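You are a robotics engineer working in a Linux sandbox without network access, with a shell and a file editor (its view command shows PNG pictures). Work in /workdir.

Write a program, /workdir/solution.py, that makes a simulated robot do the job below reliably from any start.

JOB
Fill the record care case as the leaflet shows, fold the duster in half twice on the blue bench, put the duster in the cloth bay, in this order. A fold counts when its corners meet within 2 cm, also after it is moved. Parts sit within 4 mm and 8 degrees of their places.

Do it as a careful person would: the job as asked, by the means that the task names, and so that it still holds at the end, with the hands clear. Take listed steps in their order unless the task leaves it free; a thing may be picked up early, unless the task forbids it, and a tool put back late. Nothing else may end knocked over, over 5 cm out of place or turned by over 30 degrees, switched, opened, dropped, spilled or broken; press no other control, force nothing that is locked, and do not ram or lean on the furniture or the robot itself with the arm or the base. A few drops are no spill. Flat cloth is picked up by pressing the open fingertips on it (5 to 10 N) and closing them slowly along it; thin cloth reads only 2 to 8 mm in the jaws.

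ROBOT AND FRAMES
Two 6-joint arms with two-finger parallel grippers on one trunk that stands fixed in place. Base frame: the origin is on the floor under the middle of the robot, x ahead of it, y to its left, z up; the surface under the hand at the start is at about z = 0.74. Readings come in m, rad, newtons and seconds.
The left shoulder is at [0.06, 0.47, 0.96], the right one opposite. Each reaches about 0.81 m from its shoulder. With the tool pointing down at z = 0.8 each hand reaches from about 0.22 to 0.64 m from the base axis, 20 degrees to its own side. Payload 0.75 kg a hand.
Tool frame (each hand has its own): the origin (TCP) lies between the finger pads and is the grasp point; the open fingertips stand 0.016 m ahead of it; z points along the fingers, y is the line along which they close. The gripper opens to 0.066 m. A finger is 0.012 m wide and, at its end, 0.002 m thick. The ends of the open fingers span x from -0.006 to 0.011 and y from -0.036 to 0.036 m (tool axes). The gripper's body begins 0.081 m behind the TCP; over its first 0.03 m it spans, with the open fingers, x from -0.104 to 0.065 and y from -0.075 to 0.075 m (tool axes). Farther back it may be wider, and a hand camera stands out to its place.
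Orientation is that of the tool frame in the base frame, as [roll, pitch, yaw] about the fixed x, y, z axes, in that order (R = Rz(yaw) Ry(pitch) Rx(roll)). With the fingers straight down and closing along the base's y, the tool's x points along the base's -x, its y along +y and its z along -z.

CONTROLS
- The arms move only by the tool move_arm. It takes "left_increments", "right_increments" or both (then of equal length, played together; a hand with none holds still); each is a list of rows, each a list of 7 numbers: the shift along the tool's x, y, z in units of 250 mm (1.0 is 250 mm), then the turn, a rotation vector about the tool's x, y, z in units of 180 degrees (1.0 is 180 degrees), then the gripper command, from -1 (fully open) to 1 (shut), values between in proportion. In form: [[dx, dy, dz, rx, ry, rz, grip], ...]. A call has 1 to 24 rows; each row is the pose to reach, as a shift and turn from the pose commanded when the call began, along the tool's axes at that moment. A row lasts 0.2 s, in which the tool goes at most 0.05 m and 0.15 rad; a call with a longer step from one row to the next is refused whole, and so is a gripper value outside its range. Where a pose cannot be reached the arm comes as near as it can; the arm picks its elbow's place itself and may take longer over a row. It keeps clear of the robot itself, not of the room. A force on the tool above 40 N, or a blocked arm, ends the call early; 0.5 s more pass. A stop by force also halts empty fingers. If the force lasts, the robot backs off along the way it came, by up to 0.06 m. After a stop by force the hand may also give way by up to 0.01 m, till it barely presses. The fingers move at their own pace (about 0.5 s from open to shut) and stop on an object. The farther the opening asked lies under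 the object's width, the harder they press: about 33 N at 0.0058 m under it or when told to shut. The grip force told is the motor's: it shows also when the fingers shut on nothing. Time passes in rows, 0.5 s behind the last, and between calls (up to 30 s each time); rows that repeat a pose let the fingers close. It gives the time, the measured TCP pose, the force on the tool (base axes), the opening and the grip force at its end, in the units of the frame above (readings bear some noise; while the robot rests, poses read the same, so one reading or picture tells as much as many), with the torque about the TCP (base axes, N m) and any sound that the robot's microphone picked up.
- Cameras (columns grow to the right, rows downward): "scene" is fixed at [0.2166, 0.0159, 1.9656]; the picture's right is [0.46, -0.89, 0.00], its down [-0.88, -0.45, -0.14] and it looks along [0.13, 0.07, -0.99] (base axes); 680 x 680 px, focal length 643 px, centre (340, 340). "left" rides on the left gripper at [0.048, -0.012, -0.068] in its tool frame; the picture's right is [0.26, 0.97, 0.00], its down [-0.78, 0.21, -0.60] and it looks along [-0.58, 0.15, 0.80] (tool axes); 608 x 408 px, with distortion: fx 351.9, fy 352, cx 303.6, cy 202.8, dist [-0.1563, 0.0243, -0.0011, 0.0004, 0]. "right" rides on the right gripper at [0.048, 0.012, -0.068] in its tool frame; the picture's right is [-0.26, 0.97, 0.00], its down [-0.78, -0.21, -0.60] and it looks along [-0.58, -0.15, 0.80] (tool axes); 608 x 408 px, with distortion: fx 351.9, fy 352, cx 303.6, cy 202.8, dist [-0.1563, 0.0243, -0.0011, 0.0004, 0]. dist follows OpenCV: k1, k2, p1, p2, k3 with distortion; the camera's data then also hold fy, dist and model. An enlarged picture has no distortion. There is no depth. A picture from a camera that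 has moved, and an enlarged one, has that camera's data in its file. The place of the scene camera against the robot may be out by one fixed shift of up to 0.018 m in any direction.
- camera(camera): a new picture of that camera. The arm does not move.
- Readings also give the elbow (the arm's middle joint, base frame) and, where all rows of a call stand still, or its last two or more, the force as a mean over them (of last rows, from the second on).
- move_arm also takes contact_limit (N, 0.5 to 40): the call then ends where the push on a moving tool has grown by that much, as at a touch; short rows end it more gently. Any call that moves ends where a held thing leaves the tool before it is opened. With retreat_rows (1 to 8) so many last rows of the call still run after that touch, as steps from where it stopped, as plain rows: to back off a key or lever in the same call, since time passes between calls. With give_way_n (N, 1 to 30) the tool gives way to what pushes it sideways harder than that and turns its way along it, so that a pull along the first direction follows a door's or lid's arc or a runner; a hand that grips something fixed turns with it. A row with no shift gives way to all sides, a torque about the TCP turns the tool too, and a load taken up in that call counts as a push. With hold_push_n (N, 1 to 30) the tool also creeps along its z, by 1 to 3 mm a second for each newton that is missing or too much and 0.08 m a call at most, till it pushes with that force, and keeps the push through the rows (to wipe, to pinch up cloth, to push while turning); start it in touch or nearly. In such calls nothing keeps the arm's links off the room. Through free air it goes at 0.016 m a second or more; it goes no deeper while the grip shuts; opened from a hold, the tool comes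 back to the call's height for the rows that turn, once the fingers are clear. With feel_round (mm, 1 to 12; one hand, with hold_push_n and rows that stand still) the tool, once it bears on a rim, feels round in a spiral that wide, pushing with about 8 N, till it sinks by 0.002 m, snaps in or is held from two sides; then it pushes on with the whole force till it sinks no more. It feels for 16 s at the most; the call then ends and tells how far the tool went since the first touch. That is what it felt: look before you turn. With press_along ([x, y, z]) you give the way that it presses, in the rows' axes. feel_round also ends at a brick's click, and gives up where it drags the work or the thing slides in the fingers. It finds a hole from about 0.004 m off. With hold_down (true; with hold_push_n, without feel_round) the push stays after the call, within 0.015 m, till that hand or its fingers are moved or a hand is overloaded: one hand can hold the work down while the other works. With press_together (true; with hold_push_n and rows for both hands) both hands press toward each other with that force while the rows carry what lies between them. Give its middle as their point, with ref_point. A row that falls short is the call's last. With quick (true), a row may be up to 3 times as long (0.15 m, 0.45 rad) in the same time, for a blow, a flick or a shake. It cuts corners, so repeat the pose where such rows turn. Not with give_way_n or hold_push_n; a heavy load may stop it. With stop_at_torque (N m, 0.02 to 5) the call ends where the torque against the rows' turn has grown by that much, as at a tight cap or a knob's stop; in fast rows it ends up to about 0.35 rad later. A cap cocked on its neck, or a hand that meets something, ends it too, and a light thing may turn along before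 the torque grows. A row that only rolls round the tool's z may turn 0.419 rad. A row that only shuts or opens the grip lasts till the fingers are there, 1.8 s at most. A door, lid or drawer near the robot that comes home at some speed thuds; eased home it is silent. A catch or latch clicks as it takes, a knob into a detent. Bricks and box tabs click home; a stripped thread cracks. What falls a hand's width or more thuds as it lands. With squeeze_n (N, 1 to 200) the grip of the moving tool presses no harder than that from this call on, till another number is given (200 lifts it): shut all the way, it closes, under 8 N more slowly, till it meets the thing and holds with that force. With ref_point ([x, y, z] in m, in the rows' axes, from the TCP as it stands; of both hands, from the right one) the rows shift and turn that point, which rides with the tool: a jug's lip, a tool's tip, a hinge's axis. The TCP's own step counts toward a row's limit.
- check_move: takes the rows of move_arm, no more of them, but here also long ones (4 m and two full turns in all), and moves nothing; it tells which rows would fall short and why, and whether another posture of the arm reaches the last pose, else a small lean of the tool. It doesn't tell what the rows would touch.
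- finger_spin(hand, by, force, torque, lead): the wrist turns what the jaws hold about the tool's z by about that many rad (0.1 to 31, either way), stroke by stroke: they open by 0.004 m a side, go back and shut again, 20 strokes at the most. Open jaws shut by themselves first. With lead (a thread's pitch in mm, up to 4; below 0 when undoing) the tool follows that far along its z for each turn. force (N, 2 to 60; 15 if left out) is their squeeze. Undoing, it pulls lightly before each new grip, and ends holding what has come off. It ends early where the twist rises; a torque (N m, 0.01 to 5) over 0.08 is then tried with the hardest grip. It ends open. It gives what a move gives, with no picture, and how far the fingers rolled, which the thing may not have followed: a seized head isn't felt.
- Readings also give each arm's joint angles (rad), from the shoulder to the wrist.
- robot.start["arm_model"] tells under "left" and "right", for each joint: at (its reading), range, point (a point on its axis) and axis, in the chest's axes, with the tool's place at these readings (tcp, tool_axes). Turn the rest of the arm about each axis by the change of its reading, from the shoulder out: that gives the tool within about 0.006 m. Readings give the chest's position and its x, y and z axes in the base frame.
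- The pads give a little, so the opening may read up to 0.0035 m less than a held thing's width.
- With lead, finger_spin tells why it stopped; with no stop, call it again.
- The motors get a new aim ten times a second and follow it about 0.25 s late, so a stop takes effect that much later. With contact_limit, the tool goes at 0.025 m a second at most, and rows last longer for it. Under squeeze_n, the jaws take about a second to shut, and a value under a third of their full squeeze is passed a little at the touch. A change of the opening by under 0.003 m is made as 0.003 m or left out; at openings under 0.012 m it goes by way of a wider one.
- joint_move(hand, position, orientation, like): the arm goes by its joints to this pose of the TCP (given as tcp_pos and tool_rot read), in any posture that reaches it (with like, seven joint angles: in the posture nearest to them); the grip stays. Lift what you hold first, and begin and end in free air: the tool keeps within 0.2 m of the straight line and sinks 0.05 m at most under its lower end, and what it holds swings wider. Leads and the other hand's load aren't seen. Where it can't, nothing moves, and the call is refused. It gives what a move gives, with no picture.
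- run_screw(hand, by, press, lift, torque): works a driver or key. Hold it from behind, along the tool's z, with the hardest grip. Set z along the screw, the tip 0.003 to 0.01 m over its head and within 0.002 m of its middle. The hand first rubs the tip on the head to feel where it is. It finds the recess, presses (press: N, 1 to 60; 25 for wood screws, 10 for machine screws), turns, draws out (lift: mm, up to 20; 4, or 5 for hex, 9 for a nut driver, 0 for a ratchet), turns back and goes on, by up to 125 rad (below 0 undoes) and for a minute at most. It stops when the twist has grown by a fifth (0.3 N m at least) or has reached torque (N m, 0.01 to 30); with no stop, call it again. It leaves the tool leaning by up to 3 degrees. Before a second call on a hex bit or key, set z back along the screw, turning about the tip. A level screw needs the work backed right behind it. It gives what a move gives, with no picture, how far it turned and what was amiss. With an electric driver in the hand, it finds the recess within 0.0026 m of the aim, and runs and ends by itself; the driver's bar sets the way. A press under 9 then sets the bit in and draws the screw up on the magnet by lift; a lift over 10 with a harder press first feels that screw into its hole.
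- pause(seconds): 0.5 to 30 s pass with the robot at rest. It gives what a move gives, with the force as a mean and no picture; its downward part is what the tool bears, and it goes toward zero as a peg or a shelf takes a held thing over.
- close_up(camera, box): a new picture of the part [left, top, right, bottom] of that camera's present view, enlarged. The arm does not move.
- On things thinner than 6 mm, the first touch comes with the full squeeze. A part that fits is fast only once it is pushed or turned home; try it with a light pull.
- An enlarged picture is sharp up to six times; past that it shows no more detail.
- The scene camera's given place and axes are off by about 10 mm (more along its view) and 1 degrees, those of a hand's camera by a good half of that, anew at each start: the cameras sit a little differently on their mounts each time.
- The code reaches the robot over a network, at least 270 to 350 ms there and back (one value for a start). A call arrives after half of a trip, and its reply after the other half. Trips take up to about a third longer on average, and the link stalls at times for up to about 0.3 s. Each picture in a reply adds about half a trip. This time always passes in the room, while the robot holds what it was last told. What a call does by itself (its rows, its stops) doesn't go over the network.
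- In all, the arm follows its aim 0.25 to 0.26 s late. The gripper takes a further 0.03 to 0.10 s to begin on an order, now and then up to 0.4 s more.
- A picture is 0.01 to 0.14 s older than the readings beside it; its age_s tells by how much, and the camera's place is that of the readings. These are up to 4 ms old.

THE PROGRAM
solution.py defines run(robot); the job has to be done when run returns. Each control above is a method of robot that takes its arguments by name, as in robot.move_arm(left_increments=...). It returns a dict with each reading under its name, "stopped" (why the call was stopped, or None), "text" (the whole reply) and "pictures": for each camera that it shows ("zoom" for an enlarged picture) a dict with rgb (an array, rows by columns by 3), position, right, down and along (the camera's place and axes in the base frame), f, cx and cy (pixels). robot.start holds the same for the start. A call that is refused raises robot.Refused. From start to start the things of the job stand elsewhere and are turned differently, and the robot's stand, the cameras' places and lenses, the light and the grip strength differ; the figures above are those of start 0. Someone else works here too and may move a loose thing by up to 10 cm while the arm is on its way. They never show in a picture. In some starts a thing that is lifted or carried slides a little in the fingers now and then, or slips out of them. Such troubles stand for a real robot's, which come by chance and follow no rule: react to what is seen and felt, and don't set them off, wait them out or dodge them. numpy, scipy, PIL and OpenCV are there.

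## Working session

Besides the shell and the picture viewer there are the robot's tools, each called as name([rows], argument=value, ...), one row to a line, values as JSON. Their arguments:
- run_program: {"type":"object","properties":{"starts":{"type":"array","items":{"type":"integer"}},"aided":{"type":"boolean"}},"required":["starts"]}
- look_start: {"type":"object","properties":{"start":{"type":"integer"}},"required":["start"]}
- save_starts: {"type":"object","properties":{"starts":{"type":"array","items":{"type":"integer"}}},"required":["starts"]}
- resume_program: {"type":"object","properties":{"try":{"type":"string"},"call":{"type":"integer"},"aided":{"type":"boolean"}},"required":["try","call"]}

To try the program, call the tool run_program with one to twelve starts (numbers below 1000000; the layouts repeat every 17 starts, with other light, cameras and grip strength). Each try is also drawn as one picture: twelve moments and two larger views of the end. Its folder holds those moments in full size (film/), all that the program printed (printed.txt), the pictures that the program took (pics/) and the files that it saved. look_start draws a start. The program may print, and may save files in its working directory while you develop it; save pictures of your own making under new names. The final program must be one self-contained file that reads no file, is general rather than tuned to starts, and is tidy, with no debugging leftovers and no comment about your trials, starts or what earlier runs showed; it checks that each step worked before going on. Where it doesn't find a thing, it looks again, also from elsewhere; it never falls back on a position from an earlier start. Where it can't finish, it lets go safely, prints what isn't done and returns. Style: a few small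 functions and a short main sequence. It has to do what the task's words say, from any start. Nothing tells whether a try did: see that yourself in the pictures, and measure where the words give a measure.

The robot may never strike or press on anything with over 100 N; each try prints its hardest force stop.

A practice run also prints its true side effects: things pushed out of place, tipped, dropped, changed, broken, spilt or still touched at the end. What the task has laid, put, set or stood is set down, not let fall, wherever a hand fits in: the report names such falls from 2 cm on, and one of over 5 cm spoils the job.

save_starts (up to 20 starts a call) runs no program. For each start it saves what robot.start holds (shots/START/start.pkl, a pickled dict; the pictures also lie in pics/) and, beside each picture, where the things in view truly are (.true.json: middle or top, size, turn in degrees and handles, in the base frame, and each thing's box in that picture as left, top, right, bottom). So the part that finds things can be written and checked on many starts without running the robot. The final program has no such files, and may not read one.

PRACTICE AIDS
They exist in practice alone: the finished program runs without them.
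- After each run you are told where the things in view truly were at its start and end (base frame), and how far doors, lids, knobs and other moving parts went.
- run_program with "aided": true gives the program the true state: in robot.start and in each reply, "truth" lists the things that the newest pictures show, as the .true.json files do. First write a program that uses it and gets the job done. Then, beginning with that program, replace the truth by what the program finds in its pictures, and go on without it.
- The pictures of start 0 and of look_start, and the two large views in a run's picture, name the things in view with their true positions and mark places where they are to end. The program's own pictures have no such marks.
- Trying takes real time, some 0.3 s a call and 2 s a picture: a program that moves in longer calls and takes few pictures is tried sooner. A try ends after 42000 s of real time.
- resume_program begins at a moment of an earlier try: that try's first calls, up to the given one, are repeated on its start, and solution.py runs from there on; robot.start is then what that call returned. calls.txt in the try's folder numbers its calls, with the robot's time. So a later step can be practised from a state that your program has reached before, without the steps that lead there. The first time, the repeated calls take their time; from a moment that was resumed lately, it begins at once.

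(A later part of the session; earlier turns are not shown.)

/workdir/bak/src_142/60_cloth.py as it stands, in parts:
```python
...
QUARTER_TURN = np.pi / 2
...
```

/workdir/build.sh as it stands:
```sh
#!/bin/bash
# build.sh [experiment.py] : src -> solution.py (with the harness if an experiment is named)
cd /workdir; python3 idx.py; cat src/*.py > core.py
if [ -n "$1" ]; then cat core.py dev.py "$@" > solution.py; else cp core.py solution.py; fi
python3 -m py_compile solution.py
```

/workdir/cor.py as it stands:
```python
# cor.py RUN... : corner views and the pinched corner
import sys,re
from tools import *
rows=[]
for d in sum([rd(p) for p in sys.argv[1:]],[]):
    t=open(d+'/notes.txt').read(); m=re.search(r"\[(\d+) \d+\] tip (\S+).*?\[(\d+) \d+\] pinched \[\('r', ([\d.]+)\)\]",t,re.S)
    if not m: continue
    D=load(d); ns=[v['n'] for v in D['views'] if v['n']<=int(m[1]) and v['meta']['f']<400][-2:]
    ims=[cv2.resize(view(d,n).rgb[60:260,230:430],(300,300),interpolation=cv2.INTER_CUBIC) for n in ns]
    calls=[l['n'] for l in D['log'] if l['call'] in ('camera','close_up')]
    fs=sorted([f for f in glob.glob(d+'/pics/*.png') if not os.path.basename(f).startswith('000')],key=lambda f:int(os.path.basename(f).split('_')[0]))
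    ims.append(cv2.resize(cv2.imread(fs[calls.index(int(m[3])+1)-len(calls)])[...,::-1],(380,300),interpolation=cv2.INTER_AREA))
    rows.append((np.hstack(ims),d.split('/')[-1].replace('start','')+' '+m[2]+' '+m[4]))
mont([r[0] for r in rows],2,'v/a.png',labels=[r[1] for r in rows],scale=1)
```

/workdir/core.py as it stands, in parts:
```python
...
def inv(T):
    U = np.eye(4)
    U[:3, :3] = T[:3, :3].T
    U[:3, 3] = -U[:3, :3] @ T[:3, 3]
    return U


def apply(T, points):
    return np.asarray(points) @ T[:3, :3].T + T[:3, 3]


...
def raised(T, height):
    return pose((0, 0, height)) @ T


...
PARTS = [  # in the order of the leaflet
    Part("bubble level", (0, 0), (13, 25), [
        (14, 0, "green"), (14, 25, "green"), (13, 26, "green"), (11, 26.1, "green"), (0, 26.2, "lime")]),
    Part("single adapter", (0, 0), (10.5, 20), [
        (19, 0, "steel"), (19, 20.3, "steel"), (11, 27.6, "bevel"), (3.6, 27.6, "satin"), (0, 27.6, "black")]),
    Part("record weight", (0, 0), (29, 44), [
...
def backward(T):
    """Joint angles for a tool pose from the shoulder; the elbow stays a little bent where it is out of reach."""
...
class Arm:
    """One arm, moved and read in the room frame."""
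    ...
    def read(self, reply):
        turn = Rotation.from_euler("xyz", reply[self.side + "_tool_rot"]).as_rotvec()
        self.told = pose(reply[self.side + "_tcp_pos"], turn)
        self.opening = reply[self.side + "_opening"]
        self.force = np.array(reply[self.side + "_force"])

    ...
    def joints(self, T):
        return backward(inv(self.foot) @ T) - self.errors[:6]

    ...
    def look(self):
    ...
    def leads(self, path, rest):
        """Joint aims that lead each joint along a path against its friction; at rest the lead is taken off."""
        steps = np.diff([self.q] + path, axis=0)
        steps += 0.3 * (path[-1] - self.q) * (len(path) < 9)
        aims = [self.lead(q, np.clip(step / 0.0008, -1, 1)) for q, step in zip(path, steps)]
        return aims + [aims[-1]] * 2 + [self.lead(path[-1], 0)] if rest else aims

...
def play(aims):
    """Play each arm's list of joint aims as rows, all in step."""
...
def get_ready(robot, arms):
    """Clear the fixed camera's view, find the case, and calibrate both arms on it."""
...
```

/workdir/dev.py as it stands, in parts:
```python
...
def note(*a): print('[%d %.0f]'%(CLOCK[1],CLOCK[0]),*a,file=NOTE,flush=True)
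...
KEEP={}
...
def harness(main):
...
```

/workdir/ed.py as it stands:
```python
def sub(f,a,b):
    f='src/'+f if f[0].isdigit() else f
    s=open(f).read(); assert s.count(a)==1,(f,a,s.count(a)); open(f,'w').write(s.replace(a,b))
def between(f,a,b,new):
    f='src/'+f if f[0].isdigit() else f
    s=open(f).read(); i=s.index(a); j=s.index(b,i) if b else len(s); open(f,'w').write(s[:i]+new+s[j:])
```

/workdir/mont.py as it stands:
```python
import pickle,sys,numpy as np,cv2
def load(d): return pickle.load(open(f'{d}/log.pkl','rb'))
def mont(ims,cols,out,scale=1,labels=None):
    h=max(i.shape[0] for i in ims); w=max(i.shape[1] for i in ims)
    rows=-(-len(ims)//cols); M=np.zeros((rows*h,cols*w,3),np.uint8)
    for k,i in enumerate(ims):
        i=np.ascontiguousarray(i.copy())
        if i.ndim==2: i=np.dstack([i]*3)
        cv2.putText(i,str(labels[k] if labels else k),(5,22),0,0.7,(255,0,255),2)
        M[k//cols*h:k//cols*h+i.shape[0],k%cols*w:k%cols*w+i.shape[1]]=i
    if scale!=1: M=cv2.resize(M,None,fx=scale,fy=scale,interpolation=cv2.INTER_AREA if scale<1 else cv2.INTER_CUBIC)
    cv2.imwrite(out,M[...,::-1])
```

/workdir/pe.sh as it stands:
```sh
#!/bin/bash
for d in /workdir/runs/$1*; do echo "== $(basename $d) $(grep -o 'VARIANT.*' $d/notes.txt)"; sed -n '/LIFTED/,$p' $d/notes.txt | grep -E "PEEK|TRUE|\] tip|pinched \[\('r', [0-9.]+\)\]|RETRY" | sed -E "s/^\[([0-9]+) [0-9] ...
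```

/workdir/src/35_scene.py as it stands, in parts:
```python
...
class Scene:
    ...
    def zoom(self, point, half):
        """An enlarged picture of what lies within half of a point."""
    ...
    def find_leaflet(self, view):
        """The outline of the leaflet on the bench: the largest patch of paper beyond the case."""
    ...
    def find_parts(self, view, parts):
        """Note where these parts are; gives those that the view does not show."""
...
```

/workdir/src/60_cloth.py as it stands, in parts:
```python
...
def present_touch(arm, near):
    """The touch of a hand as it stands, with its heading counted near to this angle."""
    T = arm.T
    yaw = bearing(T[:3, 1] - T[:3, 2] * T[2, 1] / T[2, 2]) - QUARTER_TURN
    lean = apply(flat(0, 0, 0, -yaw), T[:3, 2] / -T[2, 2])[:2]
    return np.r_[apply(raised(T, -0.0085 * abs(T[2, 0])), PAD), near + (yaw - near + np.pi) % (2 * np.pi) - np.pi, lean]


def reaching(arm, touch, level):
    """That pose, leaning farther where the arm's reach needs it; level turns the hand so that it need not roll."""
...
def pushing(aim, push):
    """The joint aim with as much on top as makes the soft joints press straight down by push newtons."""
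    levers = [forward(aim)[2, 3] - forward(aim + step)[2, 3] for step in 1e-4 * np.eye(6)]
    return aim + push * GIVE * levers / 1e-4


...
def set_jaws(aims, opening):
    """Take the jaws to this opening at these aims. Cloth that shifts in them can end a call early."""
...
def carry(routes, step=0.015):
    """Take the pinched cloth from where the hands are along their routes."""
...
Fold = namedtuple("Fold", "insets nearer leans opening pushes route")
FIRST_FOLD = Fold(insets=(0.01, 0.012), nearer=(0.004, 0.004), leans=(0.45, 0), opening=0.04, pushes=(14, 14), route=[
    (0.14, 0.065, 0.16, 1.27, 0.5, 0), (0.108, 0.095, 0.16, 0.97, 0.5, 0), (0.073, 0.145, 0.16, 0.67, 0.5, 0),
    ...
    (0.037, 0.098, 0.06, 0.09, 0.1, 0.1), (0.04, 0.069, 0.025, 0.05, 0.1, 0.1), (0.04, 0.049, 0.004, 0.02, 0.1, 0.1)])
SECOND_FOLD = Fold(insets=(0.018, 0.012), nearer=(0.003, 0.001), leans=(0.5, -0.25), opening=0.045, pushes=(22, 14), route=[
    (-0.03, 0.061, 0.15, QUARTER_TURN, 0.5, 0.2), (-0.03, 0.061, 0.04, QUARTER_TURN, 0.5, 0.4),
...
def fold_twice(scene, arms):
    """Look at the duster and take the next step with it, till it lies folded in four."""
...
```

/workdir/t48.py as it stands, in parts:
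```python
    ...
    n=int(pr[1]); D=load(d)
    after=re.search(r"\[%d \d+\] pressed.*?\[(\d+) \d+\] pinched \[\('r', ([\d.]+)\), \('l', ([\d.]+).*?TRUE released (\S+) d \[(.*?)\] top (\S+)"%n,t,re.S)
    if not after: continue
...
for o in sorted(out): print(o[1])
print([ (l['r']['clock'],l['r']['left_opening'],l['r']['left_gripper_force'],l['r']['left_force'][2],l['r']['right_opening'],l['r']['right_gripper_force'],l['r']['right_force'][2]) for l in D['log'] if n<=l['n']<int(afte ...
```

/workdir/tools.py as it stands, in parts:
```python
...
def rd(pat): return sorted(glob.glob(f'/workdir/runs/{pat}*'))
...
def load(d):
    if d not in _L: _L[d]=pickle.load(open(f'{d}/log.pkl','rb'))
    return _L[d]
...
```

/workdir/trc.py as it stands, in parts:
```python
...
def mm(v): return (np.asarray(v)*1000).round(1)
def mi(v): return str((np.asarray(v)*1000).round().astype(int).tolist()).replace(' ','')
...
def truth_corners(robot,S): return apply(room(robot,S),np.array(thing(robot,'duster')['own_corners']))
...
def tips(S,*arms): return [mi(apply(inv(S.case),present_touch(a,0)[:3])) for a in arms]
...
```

View /workdir/v/a.png

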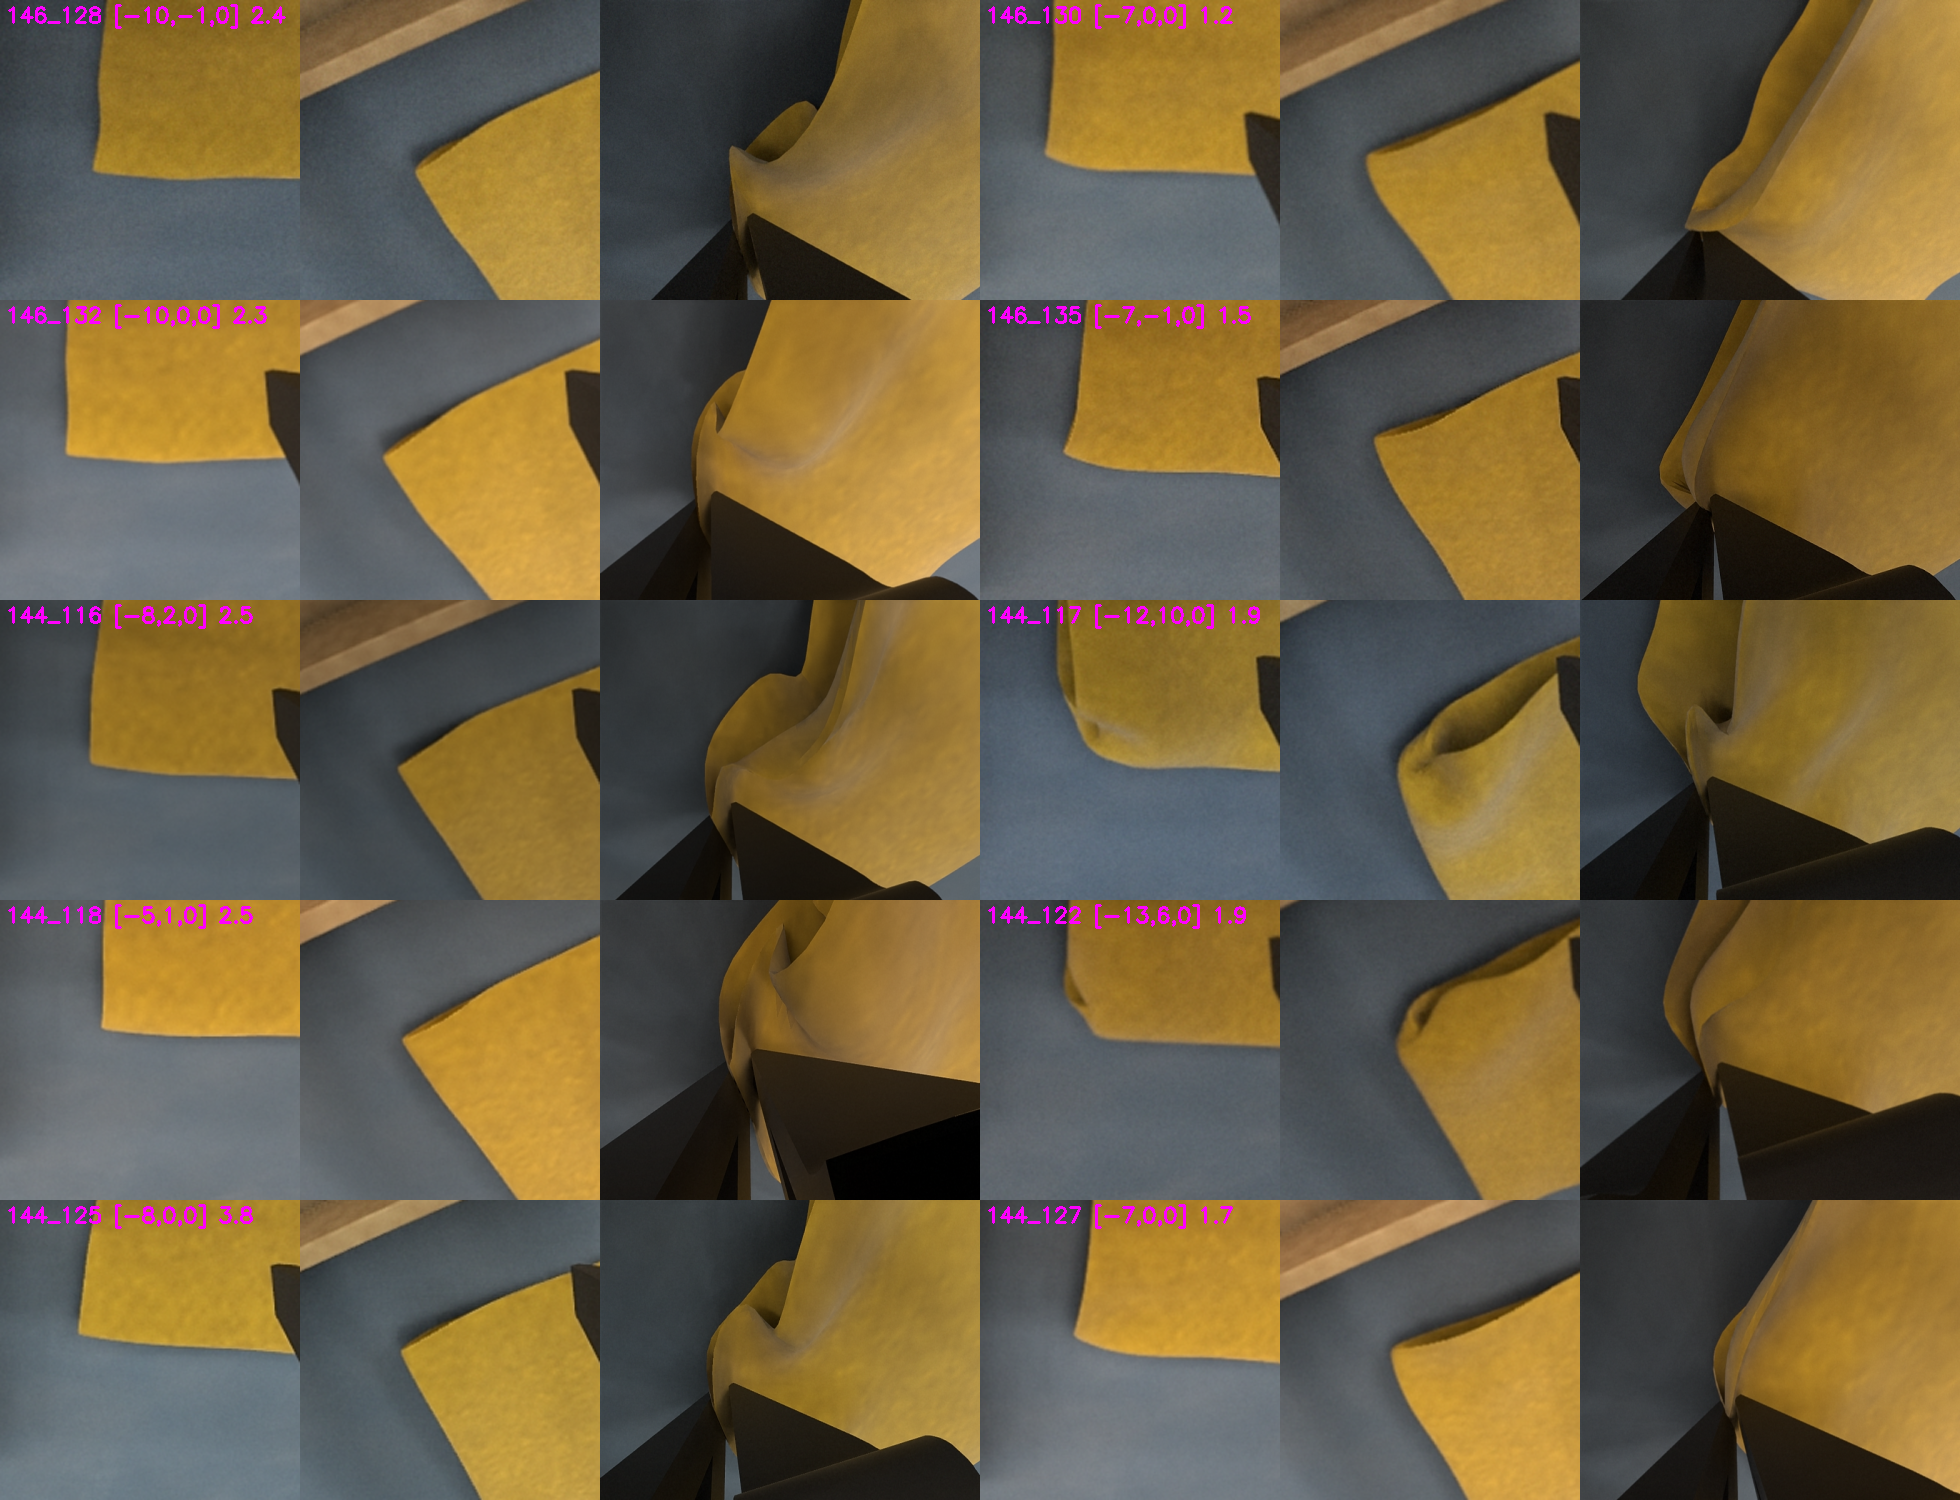

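```bash
cd /workdir
python3 - <<'E'
from ed import *
sub('60_cloth.py','nearer=(0.004, 0.004)','nearer=(0.001, 0.001)')
sub('60_cloth.py','insets=(0.018, 0.012), nearer=(0.003, 0.001), leans=(0.5, -0.25), opening=0.045, pushes=(22, 14)','insets=(0.0145, 0.011), nearer=(0.002, 0.0015), leans=(0.5, -0.25), opening=0.045, pushes=(25, 27)')
E
cat > co.py <<'E'

def peek(S,label,*arms):
    for a in arms: a.look()
    S.robot.camera(camera='scene'); note('PEEK',label,[(a.side[0],mm(a.opening).item(),round(a.force[2].item())) for a in arms],*tips(S,*arms),mi(apply(inv(S.case),truth_corners(S.robot,S))[:,:2]))
def cloth_only(robot):
    arms=[Arm(robot,'left'),Arm(robot,'right')]
    S=get_ready(robot,arms); KEEP['case']=S.case
    for a in arms: KEEP[a.side]=a.errors; KEEP[a.side+'_bench']=a.bench
    v=S.zoom(apply(S.case,(0.15,0,0)),0.38); S.find_leaflet(v); S.find_parts(v,PARTS)
    return S,arms
def main(robot):
    S,arms=cloth_only(robot)
    with suppress(Unfinished): fold_twice(S,arms)
run=harness(main)
E
cat > e64.py <<'E'

SECOND_FOLD=SECOND_FOLD._replace(insets=(0.0145,0.016),pushes=(25,10))
_pinch=pinch
def pinch(scene,touches,opening,push,creep=0):
    _pinch(scene,touches,opening,push,creep)
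    if opening<0.042: return
    right,left=touches
    peek(scene,'first',left,right)
    for k in range(2):
        if left.opening>0.00215: break
        aim=backward(inv(left.shoulder)@left.aim)
        for o in (0.008,0.016,0.024,0.03): set_jaws({left:aim},o)
        peek(scene,'opened',left)
        T=reaching(left,touches[left]+(0,0.004,0,0,0,0),True)
        down=left.leads([left.joints(raised(T,h)) for h in np.linspace(0.008,0,5)],False); down+=[pushing(down[-1],4)]*3
        play({left:down}); peek(scene,'down',left)
        for o in (0.026,0.022,0.018,0.014,0.01,0.005,0,0): set_jaws({left:down[-1]},o)
        carry({left:[present_touch(left,QUARTER_TURN)+(0,0,0.01,0,0,0)]},0.004)
        peek(scene,'again',left)
E
./build.sh trc.py co.py e64.py
```

```text
(no output)
```

run_program(starts=[1702,1704,1706,1707,1708,1701], aided=true)

```text
start 1702: the program ran to its end; ended at 394 s after 158 calls; force stops 0; side effects: none; picture: runs/147_start1702/film.png
truly, at the start (base frame, m): wash bottle middle [0.595, -0.103, 0.788], turned -98.0 degrees; stylus fluid bottle middle [0.651, -0.127, 0.771], turned -69.0 degrees; stylus brush middle [0.581, -0.349, 0.761], turned -61.0 degrees; record weight middle [0.64, -0.028, 0.762], turned -97.0 degrees; single adapter middle [0.561, -0.18, 0.754], turned -74.0 degrees; bubble level middle [0.638, -0.187, 0.753], turned -108.0 degrees; record brush middle [0.568, 0.007, 0.755], turned -88.0 degrees; spare stylus pod middle [0.586, -0.261, 0.756], turned -70.0 degrees; duster middle [0.47, 0.271, 0.742], its own corners [[0.301, 0.39, 0.741], [0.341, 0.115, 0.741], [0.637, 0.146, 0.741], [0.594, 0.439, 0.741]], 98% lying open; blue bench top [0.625, 0.1, 0.74], turned -90.0 degrees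; cloth bay top [0.4, -0.071, 0.746], turned -90.0 degrees; record care case middle [0.4, -0.155, 0.755], turned -90.0 degrees
truly, at the end (base frame, m): wash bottle middle [0.595, -0.103, 0.788], turned -98.0 degrees; stylus fluid bottle middle [0.651, -0.127, 0.771], turned -69.0 degrees; stylus brush middle [0.581, -0.349, 0.761], turned -61.0 degrees; record weight middle [0.64, -0.028, 0.762], turned -97.0 degrees; single adapter middle [0.561, -0.18, 0.754], turned -74.0 degrees; bubble level middle [0.638, -0.187, 0.753], turned -108.0 degrees; record brush middle [0.568, 0.007, 0.755], turned -88.0 degrees; spare stylus pod middle [0.586, -0.261, 0.756], turned -70.0 degrees; duster middle [0.344, 0.158, 0.742], its own corners [[0.274, 0.225, 0.741], [0.272, 0.227, 0.744], [0.272, 0.229, 0.743], [0.273, 0.227, 0.742]], 26% lying open; blue bench top [0.625, 0.1, 0.74], turned -90.0 degrees; cloth bay top [0.4, -0.071, 0.746], turned -90.0 degrees

start 1704: the program ran to its end; ended at 385 s after 163 calls; force stops 0; side effects: none; picture: runs/147_start1704/film.png
truly, at the start (base frame, m): wash bottle middle [0.652, -0.155, 0.788], turned -71.0 degrees; stylus fluid bottle middle [0.706, -0.163, 0.771], turned -68.0 degrees; stylus brush middle [0.587, -0.321, 0.761], turned -76.0 degrees; record weight middle [0.635, -0.062, 0.762], turned -55.0 degrees; single adapter middle [0.554, -0.172, 0.754], turned -95.0 degrees; record brush middle [0.542, -0.004, 0.755], turned -98.0 degrees; spare stylus pod middle [0.63, -0.255, 0.756], turned -56.0 degrees; duster middle [0.47, 0.271, 0.742], its own corners [[0.301, 0.39, 0.741], [0.341, 0.115, 0.741], [0.637, 0.146, 0.741], [0.594, 0.438, 0.741]], 98% lying open; blue bench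 top [0.625, 0.1, 0.74], turned -90.0 degrees; cloth bay top [0.4, -0.071, 0.746], turned -90.0 degrees; record care case middle [0.4, -0.155, 0.755], turned -90.0 degrees
truly, at the end (base frame, m): wash bottle middle [0.652, -0.155, 0.788], turned -71.0 degrees; stylus fluid bottle middle [0.706, -0.163, 0.771], turned -68.0 degrees; stylus brush middle [0.587, -0.321, 0.761], turned -76.0 degrees; record weight middle [0.635, -0.062, 0.762], turned -55.0 degrees; single adapter middle [0.554, -0.172, 0.754], turned -95.0 degrees; bubble level middle [0.549, -0.273, 0.753], turned -105.0 degrees; record brush middle [0.542, -0.004, 0.755], turned -98.0 degrees; spare stylus pod middle [0.63, -0.255, 0.756], turned -56.0 degrees; duster middle [0.341, 0.156, 0.743], its own corners [[0.28, 0.228, 0.741], [0.266, 0.225, 0.743], [0.266, 0.227, 0.742], [0.267, 0.221, 0.741]], 27% lying open; blue bench top [0.625, 0.1, 0.74], turned -90.0 degrees; cloth bay top [0.4, -0.071, 0.746], turned -90.0 degrees

start 1706: the program ran to its end; ended at 394 s after 163 calls; force stops 0; side effects: none; picture: runs/147_start1706/film.png
truly, at the start (base frame, m): wash bottle middle [0.654, -0.119, 0.788], turned -104.0 degrees; stylus fluid bottle middle [0.691, -0.204, 0.771], turned -108.0 degrees; stylus brush middle [0.551, -0.305, 0.761], turned -102.0 degrees; record weight middle [0.633, -0.049, 0.762], turned -87.0 degrees; single adapter middle [0.566, -0.147, 0.754], turned -69.0 degrees; bubble level middle [0.608, -0.239, 0.753], turned -111.0 degrees; record brush middle [0.545, -0.042, 0.755], turned -100.0 degrees; spare stylus pod middle [0.548, -0.225, 0.756], turned -54.0 degrees; duster middle [0.47, 0.271, 0.742], its own corners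 [[0.301, 0.39, 0.741], [0.341, 0.115, 0.741], [0.637, 0.146, 0.741], [0.594, 0.438, 0.741]], 98% lying open; blue bench top [0.625, 0.1, 0.74], turned -90.0 degrees; cloth bay top [0.4, -0.071, 0.746], turned -90.0 degrees; record care case middle [0.4, -0.155, 0.755], turned -90.0 degrees
truly, at the end (base frame, m): wash bottle middle [0.654, -0.119, 0.788], turned -104.0 degrees; stylus fluid bottle middle [0.691, -0.204, 0.771], turned -108.0 degrees; stylus brush middle [0.551, -0.305, 0.761], turned -102.0 degrees; record weight middle [0.633, -0.049, 0.762], turned -87.0 degrees; single adapter middle [0.566, -0.147, 0.754], turned -69.0 degrees; bubble level middle [0.608, -0.239, 0.753], turned -111.0 degrees; record brush middle [0.545, -0.042, 0.755], turned -100.0 degrees; spare stylus pod middle [0.548, -0.225, 0.756], turned -54.0 degrees; duster middle [0.344, 0.159, 0.746], its own corners [[0.282, 0.234, 0.741], [0.27, 0.218, 0.743], [0.255, 0.209, 0.741], [0.269, 0.219, 0.741]], 27% lying open; blue bench top [0.625, 0.1, 0.74], turned -90.0 degrees; cloth bay top [0.4, -0.071, 0.746], turned -90.0 degrees

start 1707: the program ran to its end; ended at 391 s after 160 calls; force stops 0; side effects: none; picture: runs/147_start1707/film.png
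truly, at the start (base frame, m): wash bottle middle [0.683, -0.301, 0.788], turned -70.0 degrees; stylus fluid bottle middle [0.623, -0.301, 0.771], turned -59.0 degrees; stylus brush middle [0.65, -0.492, 0.761], turned -99.0 degrees; record weight middle [0.635, -0.212, 0.762], turned -78.0 degrees; single adapter middle [0.541, -0.311, 0.754], turned -95.0 degrees; bubble level middle [0.613, -0.451, 0.753], turned -89.0 degrees; record brush middle [0.543, -0.22, 0.755], turned -88.0 degrees; spare stylus pod middle [0.684, -0.413, 0.756], turned -61.0 degrees; duster middle [0.47, 0.071, 0.742], its own corners [[0.301, 0.19, 0.741], [0.341, -0.085, 0.741], [0.637, -0.054, 0.741], [0.594, 0.238, 0.741]], 98% lying open; blue bench top [0.625, -0.1, 0.74], turned -90.0 degrees; cloth bay top [0.4, -0.271, 0.746], turned -90.0 degrees; record care case middle [0.4, -0.355, 0.755], turned -90.0 degrees
truly, at the end (base frame, m): wash bottle middle [0.683, -0.301, 0.788], turned -70.0 degrees; stylus fluid bottle middle [0.623, -0.301, 0.771], turned -59.0 degrees; stylus brush middle [0.65, -0.492, 0.761], turned -99.0 degrees; record weight middle [0.635, -0.212, 0.762], turned -78.0 degrees; single adapter middle [0.541, -0.311, 0.754], turned -95.0 degrees; bubble level middle [0.613, -0.451, 0.753], turned -89.0 degrees; record brush middle [0.543, -0.22, 0.755], turned -88.0 degrees; spare stylus pod middle [0.684, -0.413, 0.756], turned -61.0 degrees; duster middle [0.341, 0.142, 0.743], its own corners [[0.276, 0.213, 0.741], [0.27, 0.214, 0.743], [0.27, 0.215, 0.742], [0.272, 0.212, 0.741]], 26% lying open; blue bench top [0.625, -0.1, 0.74], turned -90.0 degrees; cloth bay top [0.4, -0.271, 0.746], turned -90.0 degrees; record care case middle [0.4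, -0.355, 0.755], turned -90.0 degrees

start 1708: the program ran to its end; ended at 425 s after 205 calls; force stops 0; side effects: none; picture: runs/147_start1708/film.png
truly, at the start (base frame, m): wash bottle middle [0.616, -0.142, 0.788], turned -70.0 degrees; stylus fluid bottle middle [0.6, -0.244, 0.771], turned -57.0 degrees; record weight middle [0.55, -0.088, 0.762], turned -85.0 degrees; single adapter middle [0.551, -0.167, 0.754], turned -82.0 degrees; bubble level middle [0.548, -0.248, 0.753], turned -85.0 degrees; record brush middle [0.567, 0.009, 0.755], turned -91.0 degrees; spare stylus pod middle [0.62, -0.322, 0.756], turned -108.0 degrees; duster middle [0.47, 0.271, 0.742], its own corners [[0.301, 0.39, 0.741], [0.341, 0.115, 0.741], [0.637, 0.146, 0.741], [0.594, 0.438, 0.741]], 98% lying open; blue bench top [0.625, 0.1, 0.74], turned -90.0 degrees; cloth bay top [0.4, -0.071, 0.746], turned -90.0 degrees; record care case middle [0.4, -0.155, 0.755], turned -90.0 degrees; leaflet middle [0.765, -0.087, 0.873], turned -93.0 degrees
truly, at the end (base frame, m): wash bottle middle [0.616, -0.142, 0.788], turned -70.0 degrees; stylus fluid bottle middle [0.6, -0.244, 0.771], turned -57.0 degrees; stylus brush middle [0.507, -0.371, 0.761], turned -93.0 degrees; record weight middle [0.55, -0.088, 0.762], turned -85.0 degrees; single adapter middle [0.551, -0.167, 0.754], turned -82.0 degrees; bubble level middle [0.548, -0.248, 0.753], turned -85.0 degrees; record brush middle [0.567, 0.009, 0.755], turned -91.0 degrees; spare stylus pod middle [0.62, -0.322, 0.756], turned -108.0 degrees; duster middle [0.336, 0.124, 0.749], its own corners [[0.268, 0.211, 0.741], [0.303, 0.238, 0.741], [0.214, 0.109, 0.727], [0.374, 0.099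, 0.741]], 31% lying open; blue bench top [0.625, 0.1, 0.74], turned -90.0 degrees; cloth bay top [0.4, -0.071, 0.746], turned -90.0 degrees

start 1701: the program ran to its end; ended at 377 s after 164 calls; force stops 0; side effects: none; picture: runs/147_start1701/film.png
truly, at the start (base frame, m): wash bottle middle [0.651, -0.145, 0.788], turned -109.0 degrees; stylus fluid bottle middle [0.596, -0.24, 0.771], turned -86.0 degrees; stylus brush middle [0.539, -0.373, 0.761], turned -102.0 degrees; record weight middle [0.619, -0.073, 0.762], turned -94.0 degrees; single adapter middle [0.542, -0.129, 0.754], turned -108.0 degrees; bubble level middle [0.643, -0.209, 0.753], turned -93.0 degrees; record brush middle [0.581, 0.018, 0.755], turned -45.0 degrees; spare stylus pod middle [0.547, -0.258, 0.756], turned -78.0 degrees; duster middle [0.47, 0.271, 0.742], its own corners [[0.301, 0.39, 0.741], [0.341, 0.115, 0.741], [0.637, 0.146, 0.741], [0.594, 0.438, 0.741]], 98% lying open; blue bench top [0.625, 0.1, 0.74], turned -90.0 degrees; cloth bay top [0.4, -0.071, 0.746], turned -90.0 degrees; record care case middle [0.4, -0.155, 0.755], turned -90.0 degrees
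truly, at the end (base frame, m): wash bottle middle [0.651, -0.145, 0.788], turned -109.0 degrees; stylus fluid bottle middle [0.596, -0.24, 0.771], turned -86.0 degrees; stylus brush middle [0.539, -0.373, 0.761], turned -102.0 degrees; record weight middle [0.619, -0.073, 0.762], turned -94.0 degrees; single adapter middle [0.542, -0.129, 0.754], turned -108.0 degrees; bubble level middle [0.643, -0.209, 0.753], turned -93.0 degrees; record brush middle [0.581, 0.018, 0.755], turned -45.0 degrees; spare stylus pod middle [0.547, -0.258, 0.756], turned -78.0 degrees; duster middle [0.345, 0.155, 0.745], its own corners [[0.286, 0.229, 0.741], [0.269, 0.224, 0.742], [0.269, 0.225, 0.741], [0.27, 0.21, 0.741]], 25% lying open; blue bench top [0.625, 0.1, 0.74], turned -90.0 degrees; cloth bay top [0.4, -0.071, 0.746], turned -90.0 degrees
```

```bash
cd /workdir; ./pe.sh 147
```

```text
== 147_start1701 
107 released [[183,370,2],[-116,368,1],[-115,369,1],[184,367,1]] d [299 298 3 1 300 299] top 0.749
141 PEEK first [l 2.9 0 r 2.0 -2] [33,352,9] [26,237,8] [[145,380],[-98,368],[-97,370],[165,366]]
157 released [[-114,384,1],[-131,379,2],[-131,380,1],[-130,365,1]] d [18 17 25 1 14 15] top 0.767
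== 147_start1702 
104 released [[185,370,2],[-113,370,1],[-116,369,1],[184,369,1]] d [298 301 2 3 297 300] top 0.751
135 PEEK first [l 3.2 -2 r 2.3 -3] [36,354,9] [31,235,5] [[169,360],[-94,373],[-97,373],[169,360]]
151 released [[-126,380,1],[-128,382,4],[-128,384,3],[-127,382,2]] d [4 5 2 2 2 2] top 0.753
== 147_start1704 
107 released [[181,371,2],[-118,368,2],[-118,368,1],[181,368,1]] d [299 299 3 1 299 299] top 0.751
140 PEEK first [l 2.7 -1 r 2.3 1] [32,353,8] [30,235,11] [[164,365],[-99,368],[-100,368],[164,363]]
156 released [[-120,383,1],[-134,380,3],[-134,382,2],[-133,376,1]] d [14 14 15 2 5 6] top 0.757
== 147_start1706 
107 released [[180,376,2],[-118,368,1],[-119,366,1],[180,372,1]] d [298 299 4 2 298 299] top 0.752
140 PEEK first [l 2.2 -1 r 1.6 -1] [33,355,10] [30,239,7] [[141,392],[-94,374],[-95,375],[160,379]]
156 released [[-118,389,1],[-130,373,3],[-145,364,1],[-131,374,1]] d [20 37 20 18 2 17] top 0.768
== 147_start1707 
105 released [[184,558,2],[-114,556,1],[-116,554,1],[184,556,1]] d [298 300 2 3 298 300] top 0.752
137 PEEK first [l 3.0 -3 r 1.7 0] [33,540,7] [33,424,8] [[165,556],[-98,555],[-100,554],[167,555]]
153 released [[-124,568,1],[-130,569,3],[-130,570,2],[-128,567,1]] d [6 6 4 1 3 4] top 0.761
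== 147_start1708 
107 released [[183,373,2],[-115,369,1],[-114,372,1],[185,372,1]] d [298 297 2 3 300 299] top 0.745
141 PEEK first [l 1.8 -2 r 1.8 0] [37,354,10] [33,239,8] [[169,357],[-97,363],[-98,365],[184,346]]
147 PEEK opened [l 29.7 -1] [37,355,10] [[169,357],[-96,363],[-98,365],[184,346]]
150 PEEK down [l 29.9 14] [35,362,1] [[170,357],[-96,364],[-98,365],[185,346]]
162 PEEK again [l 1.4 -2] [34,362,7] [[158,369],[-81,377],[-88,374],[191,339]]
168 PEEK opened [l 30.1 0] [34,362,7] [[160,368],[-72,380],[-87,374],[192,337]]
171 PEEK down [l 30.4 14] [36,360,2] [[161,366],[-71,381],[-85,375],[193,335]]
182 PEEK again [l 1.4 -2] [37,359,10] [[161,365],[-60,387],[-77,381],[193,334]]
198 released [[-132,366,1],[-97,393,1],[-186,264,-13],[-26,254,1]] d [ 44 116 154 157 156 161] top 0.772
```

```bash
cd /workdir; cat > t50.py <<'E'
from tools import *
import re,sys
out=[]
for d in sum([rd(p) for p in sys.argv[1:]],[]):
    if not os.path.exists(d+'/notes.txt'): continue
    t=open(d+'/notes.txt').read()
    m=re.findall(r"pinched \[\('r', ([\d.]+)\), \('l', ([\d.]+).*?TRUE released (\S+) d \[(.*?)\] top (\S+)",t,re.S)
    if len(m)<2: continue
    c=np.array(eval(m[0][2])); D=load(d); gf=max(l['r'].get('left_gripper_force',0) for l in D['log'])
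    out.append((float(m[0][4]),'%s f1 R %s L %s top %.0f stag %s %s | f2 R %s L %s max %3d top %.0f grip %.0f'%(d.split('/')[-1].replace('start',''),m[0][0],m[0][1],float(m[0][4])*1000-740,(c[2]-c[1])[:2].tolist(),(c[3]-c[0])[:2].tolist(),m[1][0],m[1][1],max(map(int,m[1][3].split())),float(m[1][4])*1000-740,gf)))
for o in sorted(out): print(o[1])
E
python3 t50.py 126 127 136 143 144 146 147
```

```text
Traceback (most recent call last):
  File "/workdir/t50.py", line 9, in <module>
    c=np.array(eval(m[0][2])); D=load(d); gf=max(l['r'].get('left_gripper_force',0) for l in D['log'])
                                 ~~~~^^^
  File "/workdir/tools.py", line 8, in load
    if d not in _L: _L[d]=pickle.load(open(f'{d}/log.pkl','rb'))
                                      ~~~~^^^^^^^^^^^^^^^^^^^^^
FileNotFoundError: [Errno 2] No such file or directory: '/workdir/runs/136_start79/log.pkl'
```

```bash
cd /workdir; sed -i "s/os.path.exists(d+'\/notes.txt')/os.path.exists(d+'\/log.pkl')/" t50.py; python3 t50.py 126 127 136 143 144 146 147 | sed 's/, /,/g'
```

```text
144_117 f1 R 1.5 L 1.9 top 3 stag [1,2] [1,-2] | f2 R 1.5 L 2.3 max   7 top 27 grip 34
143_105 f1 R 1.8 L 2.0 top 4 stag [0,2] [1,-2] | f2 R 2.4 L 2.6 max  50 top 20 grip 24
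146_131 f1 R 1.6 L 1.8 top 4 stag [1,3] [1,-2] | f2 R 1.6 L 1.8 max 199 top 20 grip 30
143_110 f1 R 1.5 L 1.9 top 5 stag [0,2] [1,-2] | f2 R 2.3 L 2.7 max   9 top 16 grip 31
144_122 f1 R 1.6 L 1.8 top 5 stag [-1,0] [0,-1] | f2 R 1.6 L 3.2 max   4 top 18 grip 33
147_1708 f1 R 1.6 L 1.8 top 5 stag [1,3] [2,-1] | f2 R 1.8 L 1.8 max 161 top 32 grip 34
144_119 f1 R 1.6 L 1.9 top 7 stag [1,2] [2,-2] | f2 R 2.2 L 1.9 max 115 top 28 grip 34
143_111 f1 R 1.6 L 1.8 top 8 stag [0,-1] [0,-2] | f2 R 2.3 L 3.4 max   4 top 13 grip 30
144_118 f1 R 1.9 L 1.9 top 8 stag [0,0] [1,-2] | f2 R 2.3 L 2.5 max   8 top 13 grip 32
126_64 f1 R 1.9 L 1.9 top 9 stag [0,0] [0,-2] | f2 R 2.2 L 3.3 max   3 top 10 grip 28
126_65 f1 R 2.0 L 2.0 top 9 stag [-1,0] [1,-1] | f2 R 2.4 L 3.7 max   5 top 13 grip 20
127_71 f1 R 1.9 L 1.8 top 9 stag [-1,1] [0,0] | f2 R 2.4 L 4.3 max   4 top 13 grip 30
136_83 f1 R 1.9 L 1.9 top 9 stag [0,0] [0,-1] | f2 R 2.0 L 3.4 max  47 top 18 grip 24
144_120 f1 R 1.7 L 1.7 top 9 stag [2,2] [3,-3] | f2 R 2.2 L 1.7 max 100 top 27 grip 33
144_123 f1 R 1.8 L 1.8 top 9 stag [0,1] [-1,0] | f2 R 1.8 L 5.3 max   8 top 18 grip 24
147_1701 f1 R 1.7 L 1.8 top 9 stag [1,1] [1,-3] | f2 R 2.0 L 2.9 max  25 top 27 grip 30
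136_81 f1 R 1.8 L 1.8 top 10 stag [-1,0] [-1,-1] | f2 R 1.8 L 2.6 max  18 top 15 grip 34
136_88 f1 R 1.8 L 2.0 top 10 stag [-1,0] [-1,-1] | f2 R 1.7 L 7.8 max 147 top 31 grip 22
143_106 f1 R 1.8 L 1.8 top 10 stag [-3,-3] [0,-2] | f2 R 1.6 L 4.6 max   6 top 20 grip 26
143_113 f1 R 1.6 L 1.8 top 10 stag [-1,-1] [-1,-2] | f2 R 1.6 L 3.3 max   8 top 19 grip 34
144_126 f1 R 1.6 L 1.6 top 10 stag [-1,0] [-1,0] | f2 R 1.6 L 3.0 max  46 top 23 grip 33
146_128 f1 R 1.8 L 1.8 top 10 stag [1,1] [1,-2] | f2 R 2.1 L 2.4 max   5 top 14 grip 34
146_132 f1 R 1.7 L 1.8 top 10 stag [0,-1] [0,-2] | f2 R 2.3 L 3.4 max   4 top 13 grip 34
146_133 f1 R 1.5 L 1.9 top 10 stag [1,2] [2,-2] | f2 R 1.5 L 1.9 max 163 top 42 grip 33
127_67 f1 R 1.7 L 1.8 top 11 stag [0,1] [-1,0] | f2 R 1.7 L 3.1 max   8 top 19 grip 32
127_74 f1 R 1.6 L 1.8 top 11 stag [-1,-2] [-1,-3] | f2 R 2.2 L 3.1 max   3 top 11 grip 34
136_78 f1 R 1.9 L 1.9 top 11 stag [-1,-1] [0,-2] | f2 R 2.2 L 3.0 max  45 top 20 grip 32
136_82 f1 R 1.7 L 1.8 top 11 stag [1,1] [1,-2] | f2 R 1.8 L 2.7 max  55 top 25 grip 33
136_85 f1 R 1.8 L 1.8 top 11 stag [0,-2] [0,-2] | f2 R 2.1 L 1.8 max  89 top 30 grip 34
143_104 f1 R 1.8 L 1.8 top 11 stag [-3,-3] [-1,-1] | f2 R 1.8 L 3.4 max   4 top 18 grip 29
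143_107 f1 R 1.7 L 1.8 top 11 stag [-2,-2] [-1,-2] | f2 R 1.8 L 2.8 max   6 top 21 grip 34
143_108 f1 R 1.8 L 1.8 top 11 stag [-3,-2] [-2,-1] | f2 R 1.6 L 3.0 max   5 top 19 grip 34
143_112 f1 R 1.7 L 1.7 top 11 stag [2,2] [0,-5] | f2 R 2.2 L 2.6 max   8 top 14 grip 34
143_114 f1 R 1.9 L 1.9 top 11 stag [-1,1] [0,-2] | f2 R 2.9 L 3.5 max   4 top 13 grip 20
143_115 f1 R 1.8 L 1.8 top 11 stag [-1,0] [0,-3] | f2 R 2.2 L 3.0 max   4 top 12 grip 34
147_1702 f1 R 1.9 L 1.9 top 11 stag [-3,-1] [-1,-1] | f2 R 2.3 L 3.2 max   5 top 13 grip 29
147_1704 f1 R 1.5 L 1.9 top 11 stag [0,0] [0,-3] | f2 R 2.3 L 2.7 max  15 top 17 grip 26
126_60 f1 R 1.7 L 1.7 top 12 stag [-3,-2] [-2,-3] | f2 R 3.6 L 2.6 max   9 top 11 grip 33
126_62 f1 R 1.7 L 1.8 top 12 stag [-2,-3] [-2,-1] | f2 R 1.7 L 4.0 max   4 top 23 grip 30
136_86 f1 R 1.8 L 1.8 top 12 stag [1,0] [2,-4] | f2 R 2.2 L 2.4 max   5 top 14 grip 34
144_121 f1 R 1.6 L 1.8 top 12 stag [-3,-5] [-1,-1] | f2 R 1.6 L 3.3 max  16 top 20 grip 33
144_124 f1 R 1.5 L 1.7 top 12 stag [-3,-4] [-2,0] | f2 R 1.9 L 1.9 max  94 top 34 grip 34
144_125 f1 R 1.6 L 1.9 top 12 stag [0,-1] [0,-3] | f2 R 2.4 L 3.0 max   3 top 13 grip 33
144_127 f1 R 1.9 L 1.9 top 12 stag [-2,-2] [-1,-2] | f2 R 2.1 L 2.9 max   9 top 12 grip 32
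146_130 f1 R 1.6 L 1.6 top 12 stag [0,1] [0,-2] | f2 R 1.6 L 2.8 max   8 top 13 grip 32
146_135 f1 R 1.7 L 1.7 top 12 stag [-3,-5] [-1,-2] | f2 R 1.7 L 2.9 max   4 top 11 grip 34
147_1706 f1 R 1.6 L 1.8 top 12 stag [-1,-2] [0,-4] | f2 R 1.6 L 2.2 max  37 top 28 grip 31
147_1707 f1 R 2.0 L 1.8 top 12 stag [-2,-2] [0,-2] | f2 R 1.7 L 3.0 max   6 top 21 grip 32
126_61 f1 R 1.7 L 1.8 top 13 stag [0,-1] [0,-3] | f2 R 1.7 L 3.1 max  18 top 26 grip 32
127_70 f1 R 1.6 L 1.8 top 13 stag [-2,-3] [-2,-1] | f2 R 1.6 L 3.0 max   7 top 18 grip 33
127_75 f1 R 1.8 L 1.8 top 13 stag [-2,-4] [-2,-2] | f2 R 1.8 L 2.9 max  15 top 28 grip 26
143_109 f1 R 1.5 L 1.9 top 13 stag [-2,-3] [-1,-3] | f2 R 1.5 L 3.0 max   5 top 21 grip 33
144_116 f1 R 1.6 L 1.8 top 13 stag [-4,-7] [-3,-2] | f2 R 2.1 L 3.0 max   5 top 13 grip 33
146_134 f1 R 1.6 L 1.6 top 19 stag [-18,14] [-18,36] | f2 R 1.8 L 1.9 max  74 top 24 grip 30
146_129 f1 R 2.0 L 2.0 top 20 stag [9,19] [9,-2] | f2 R 1.6 L 2.0 max  46 top 19 grip 32
```

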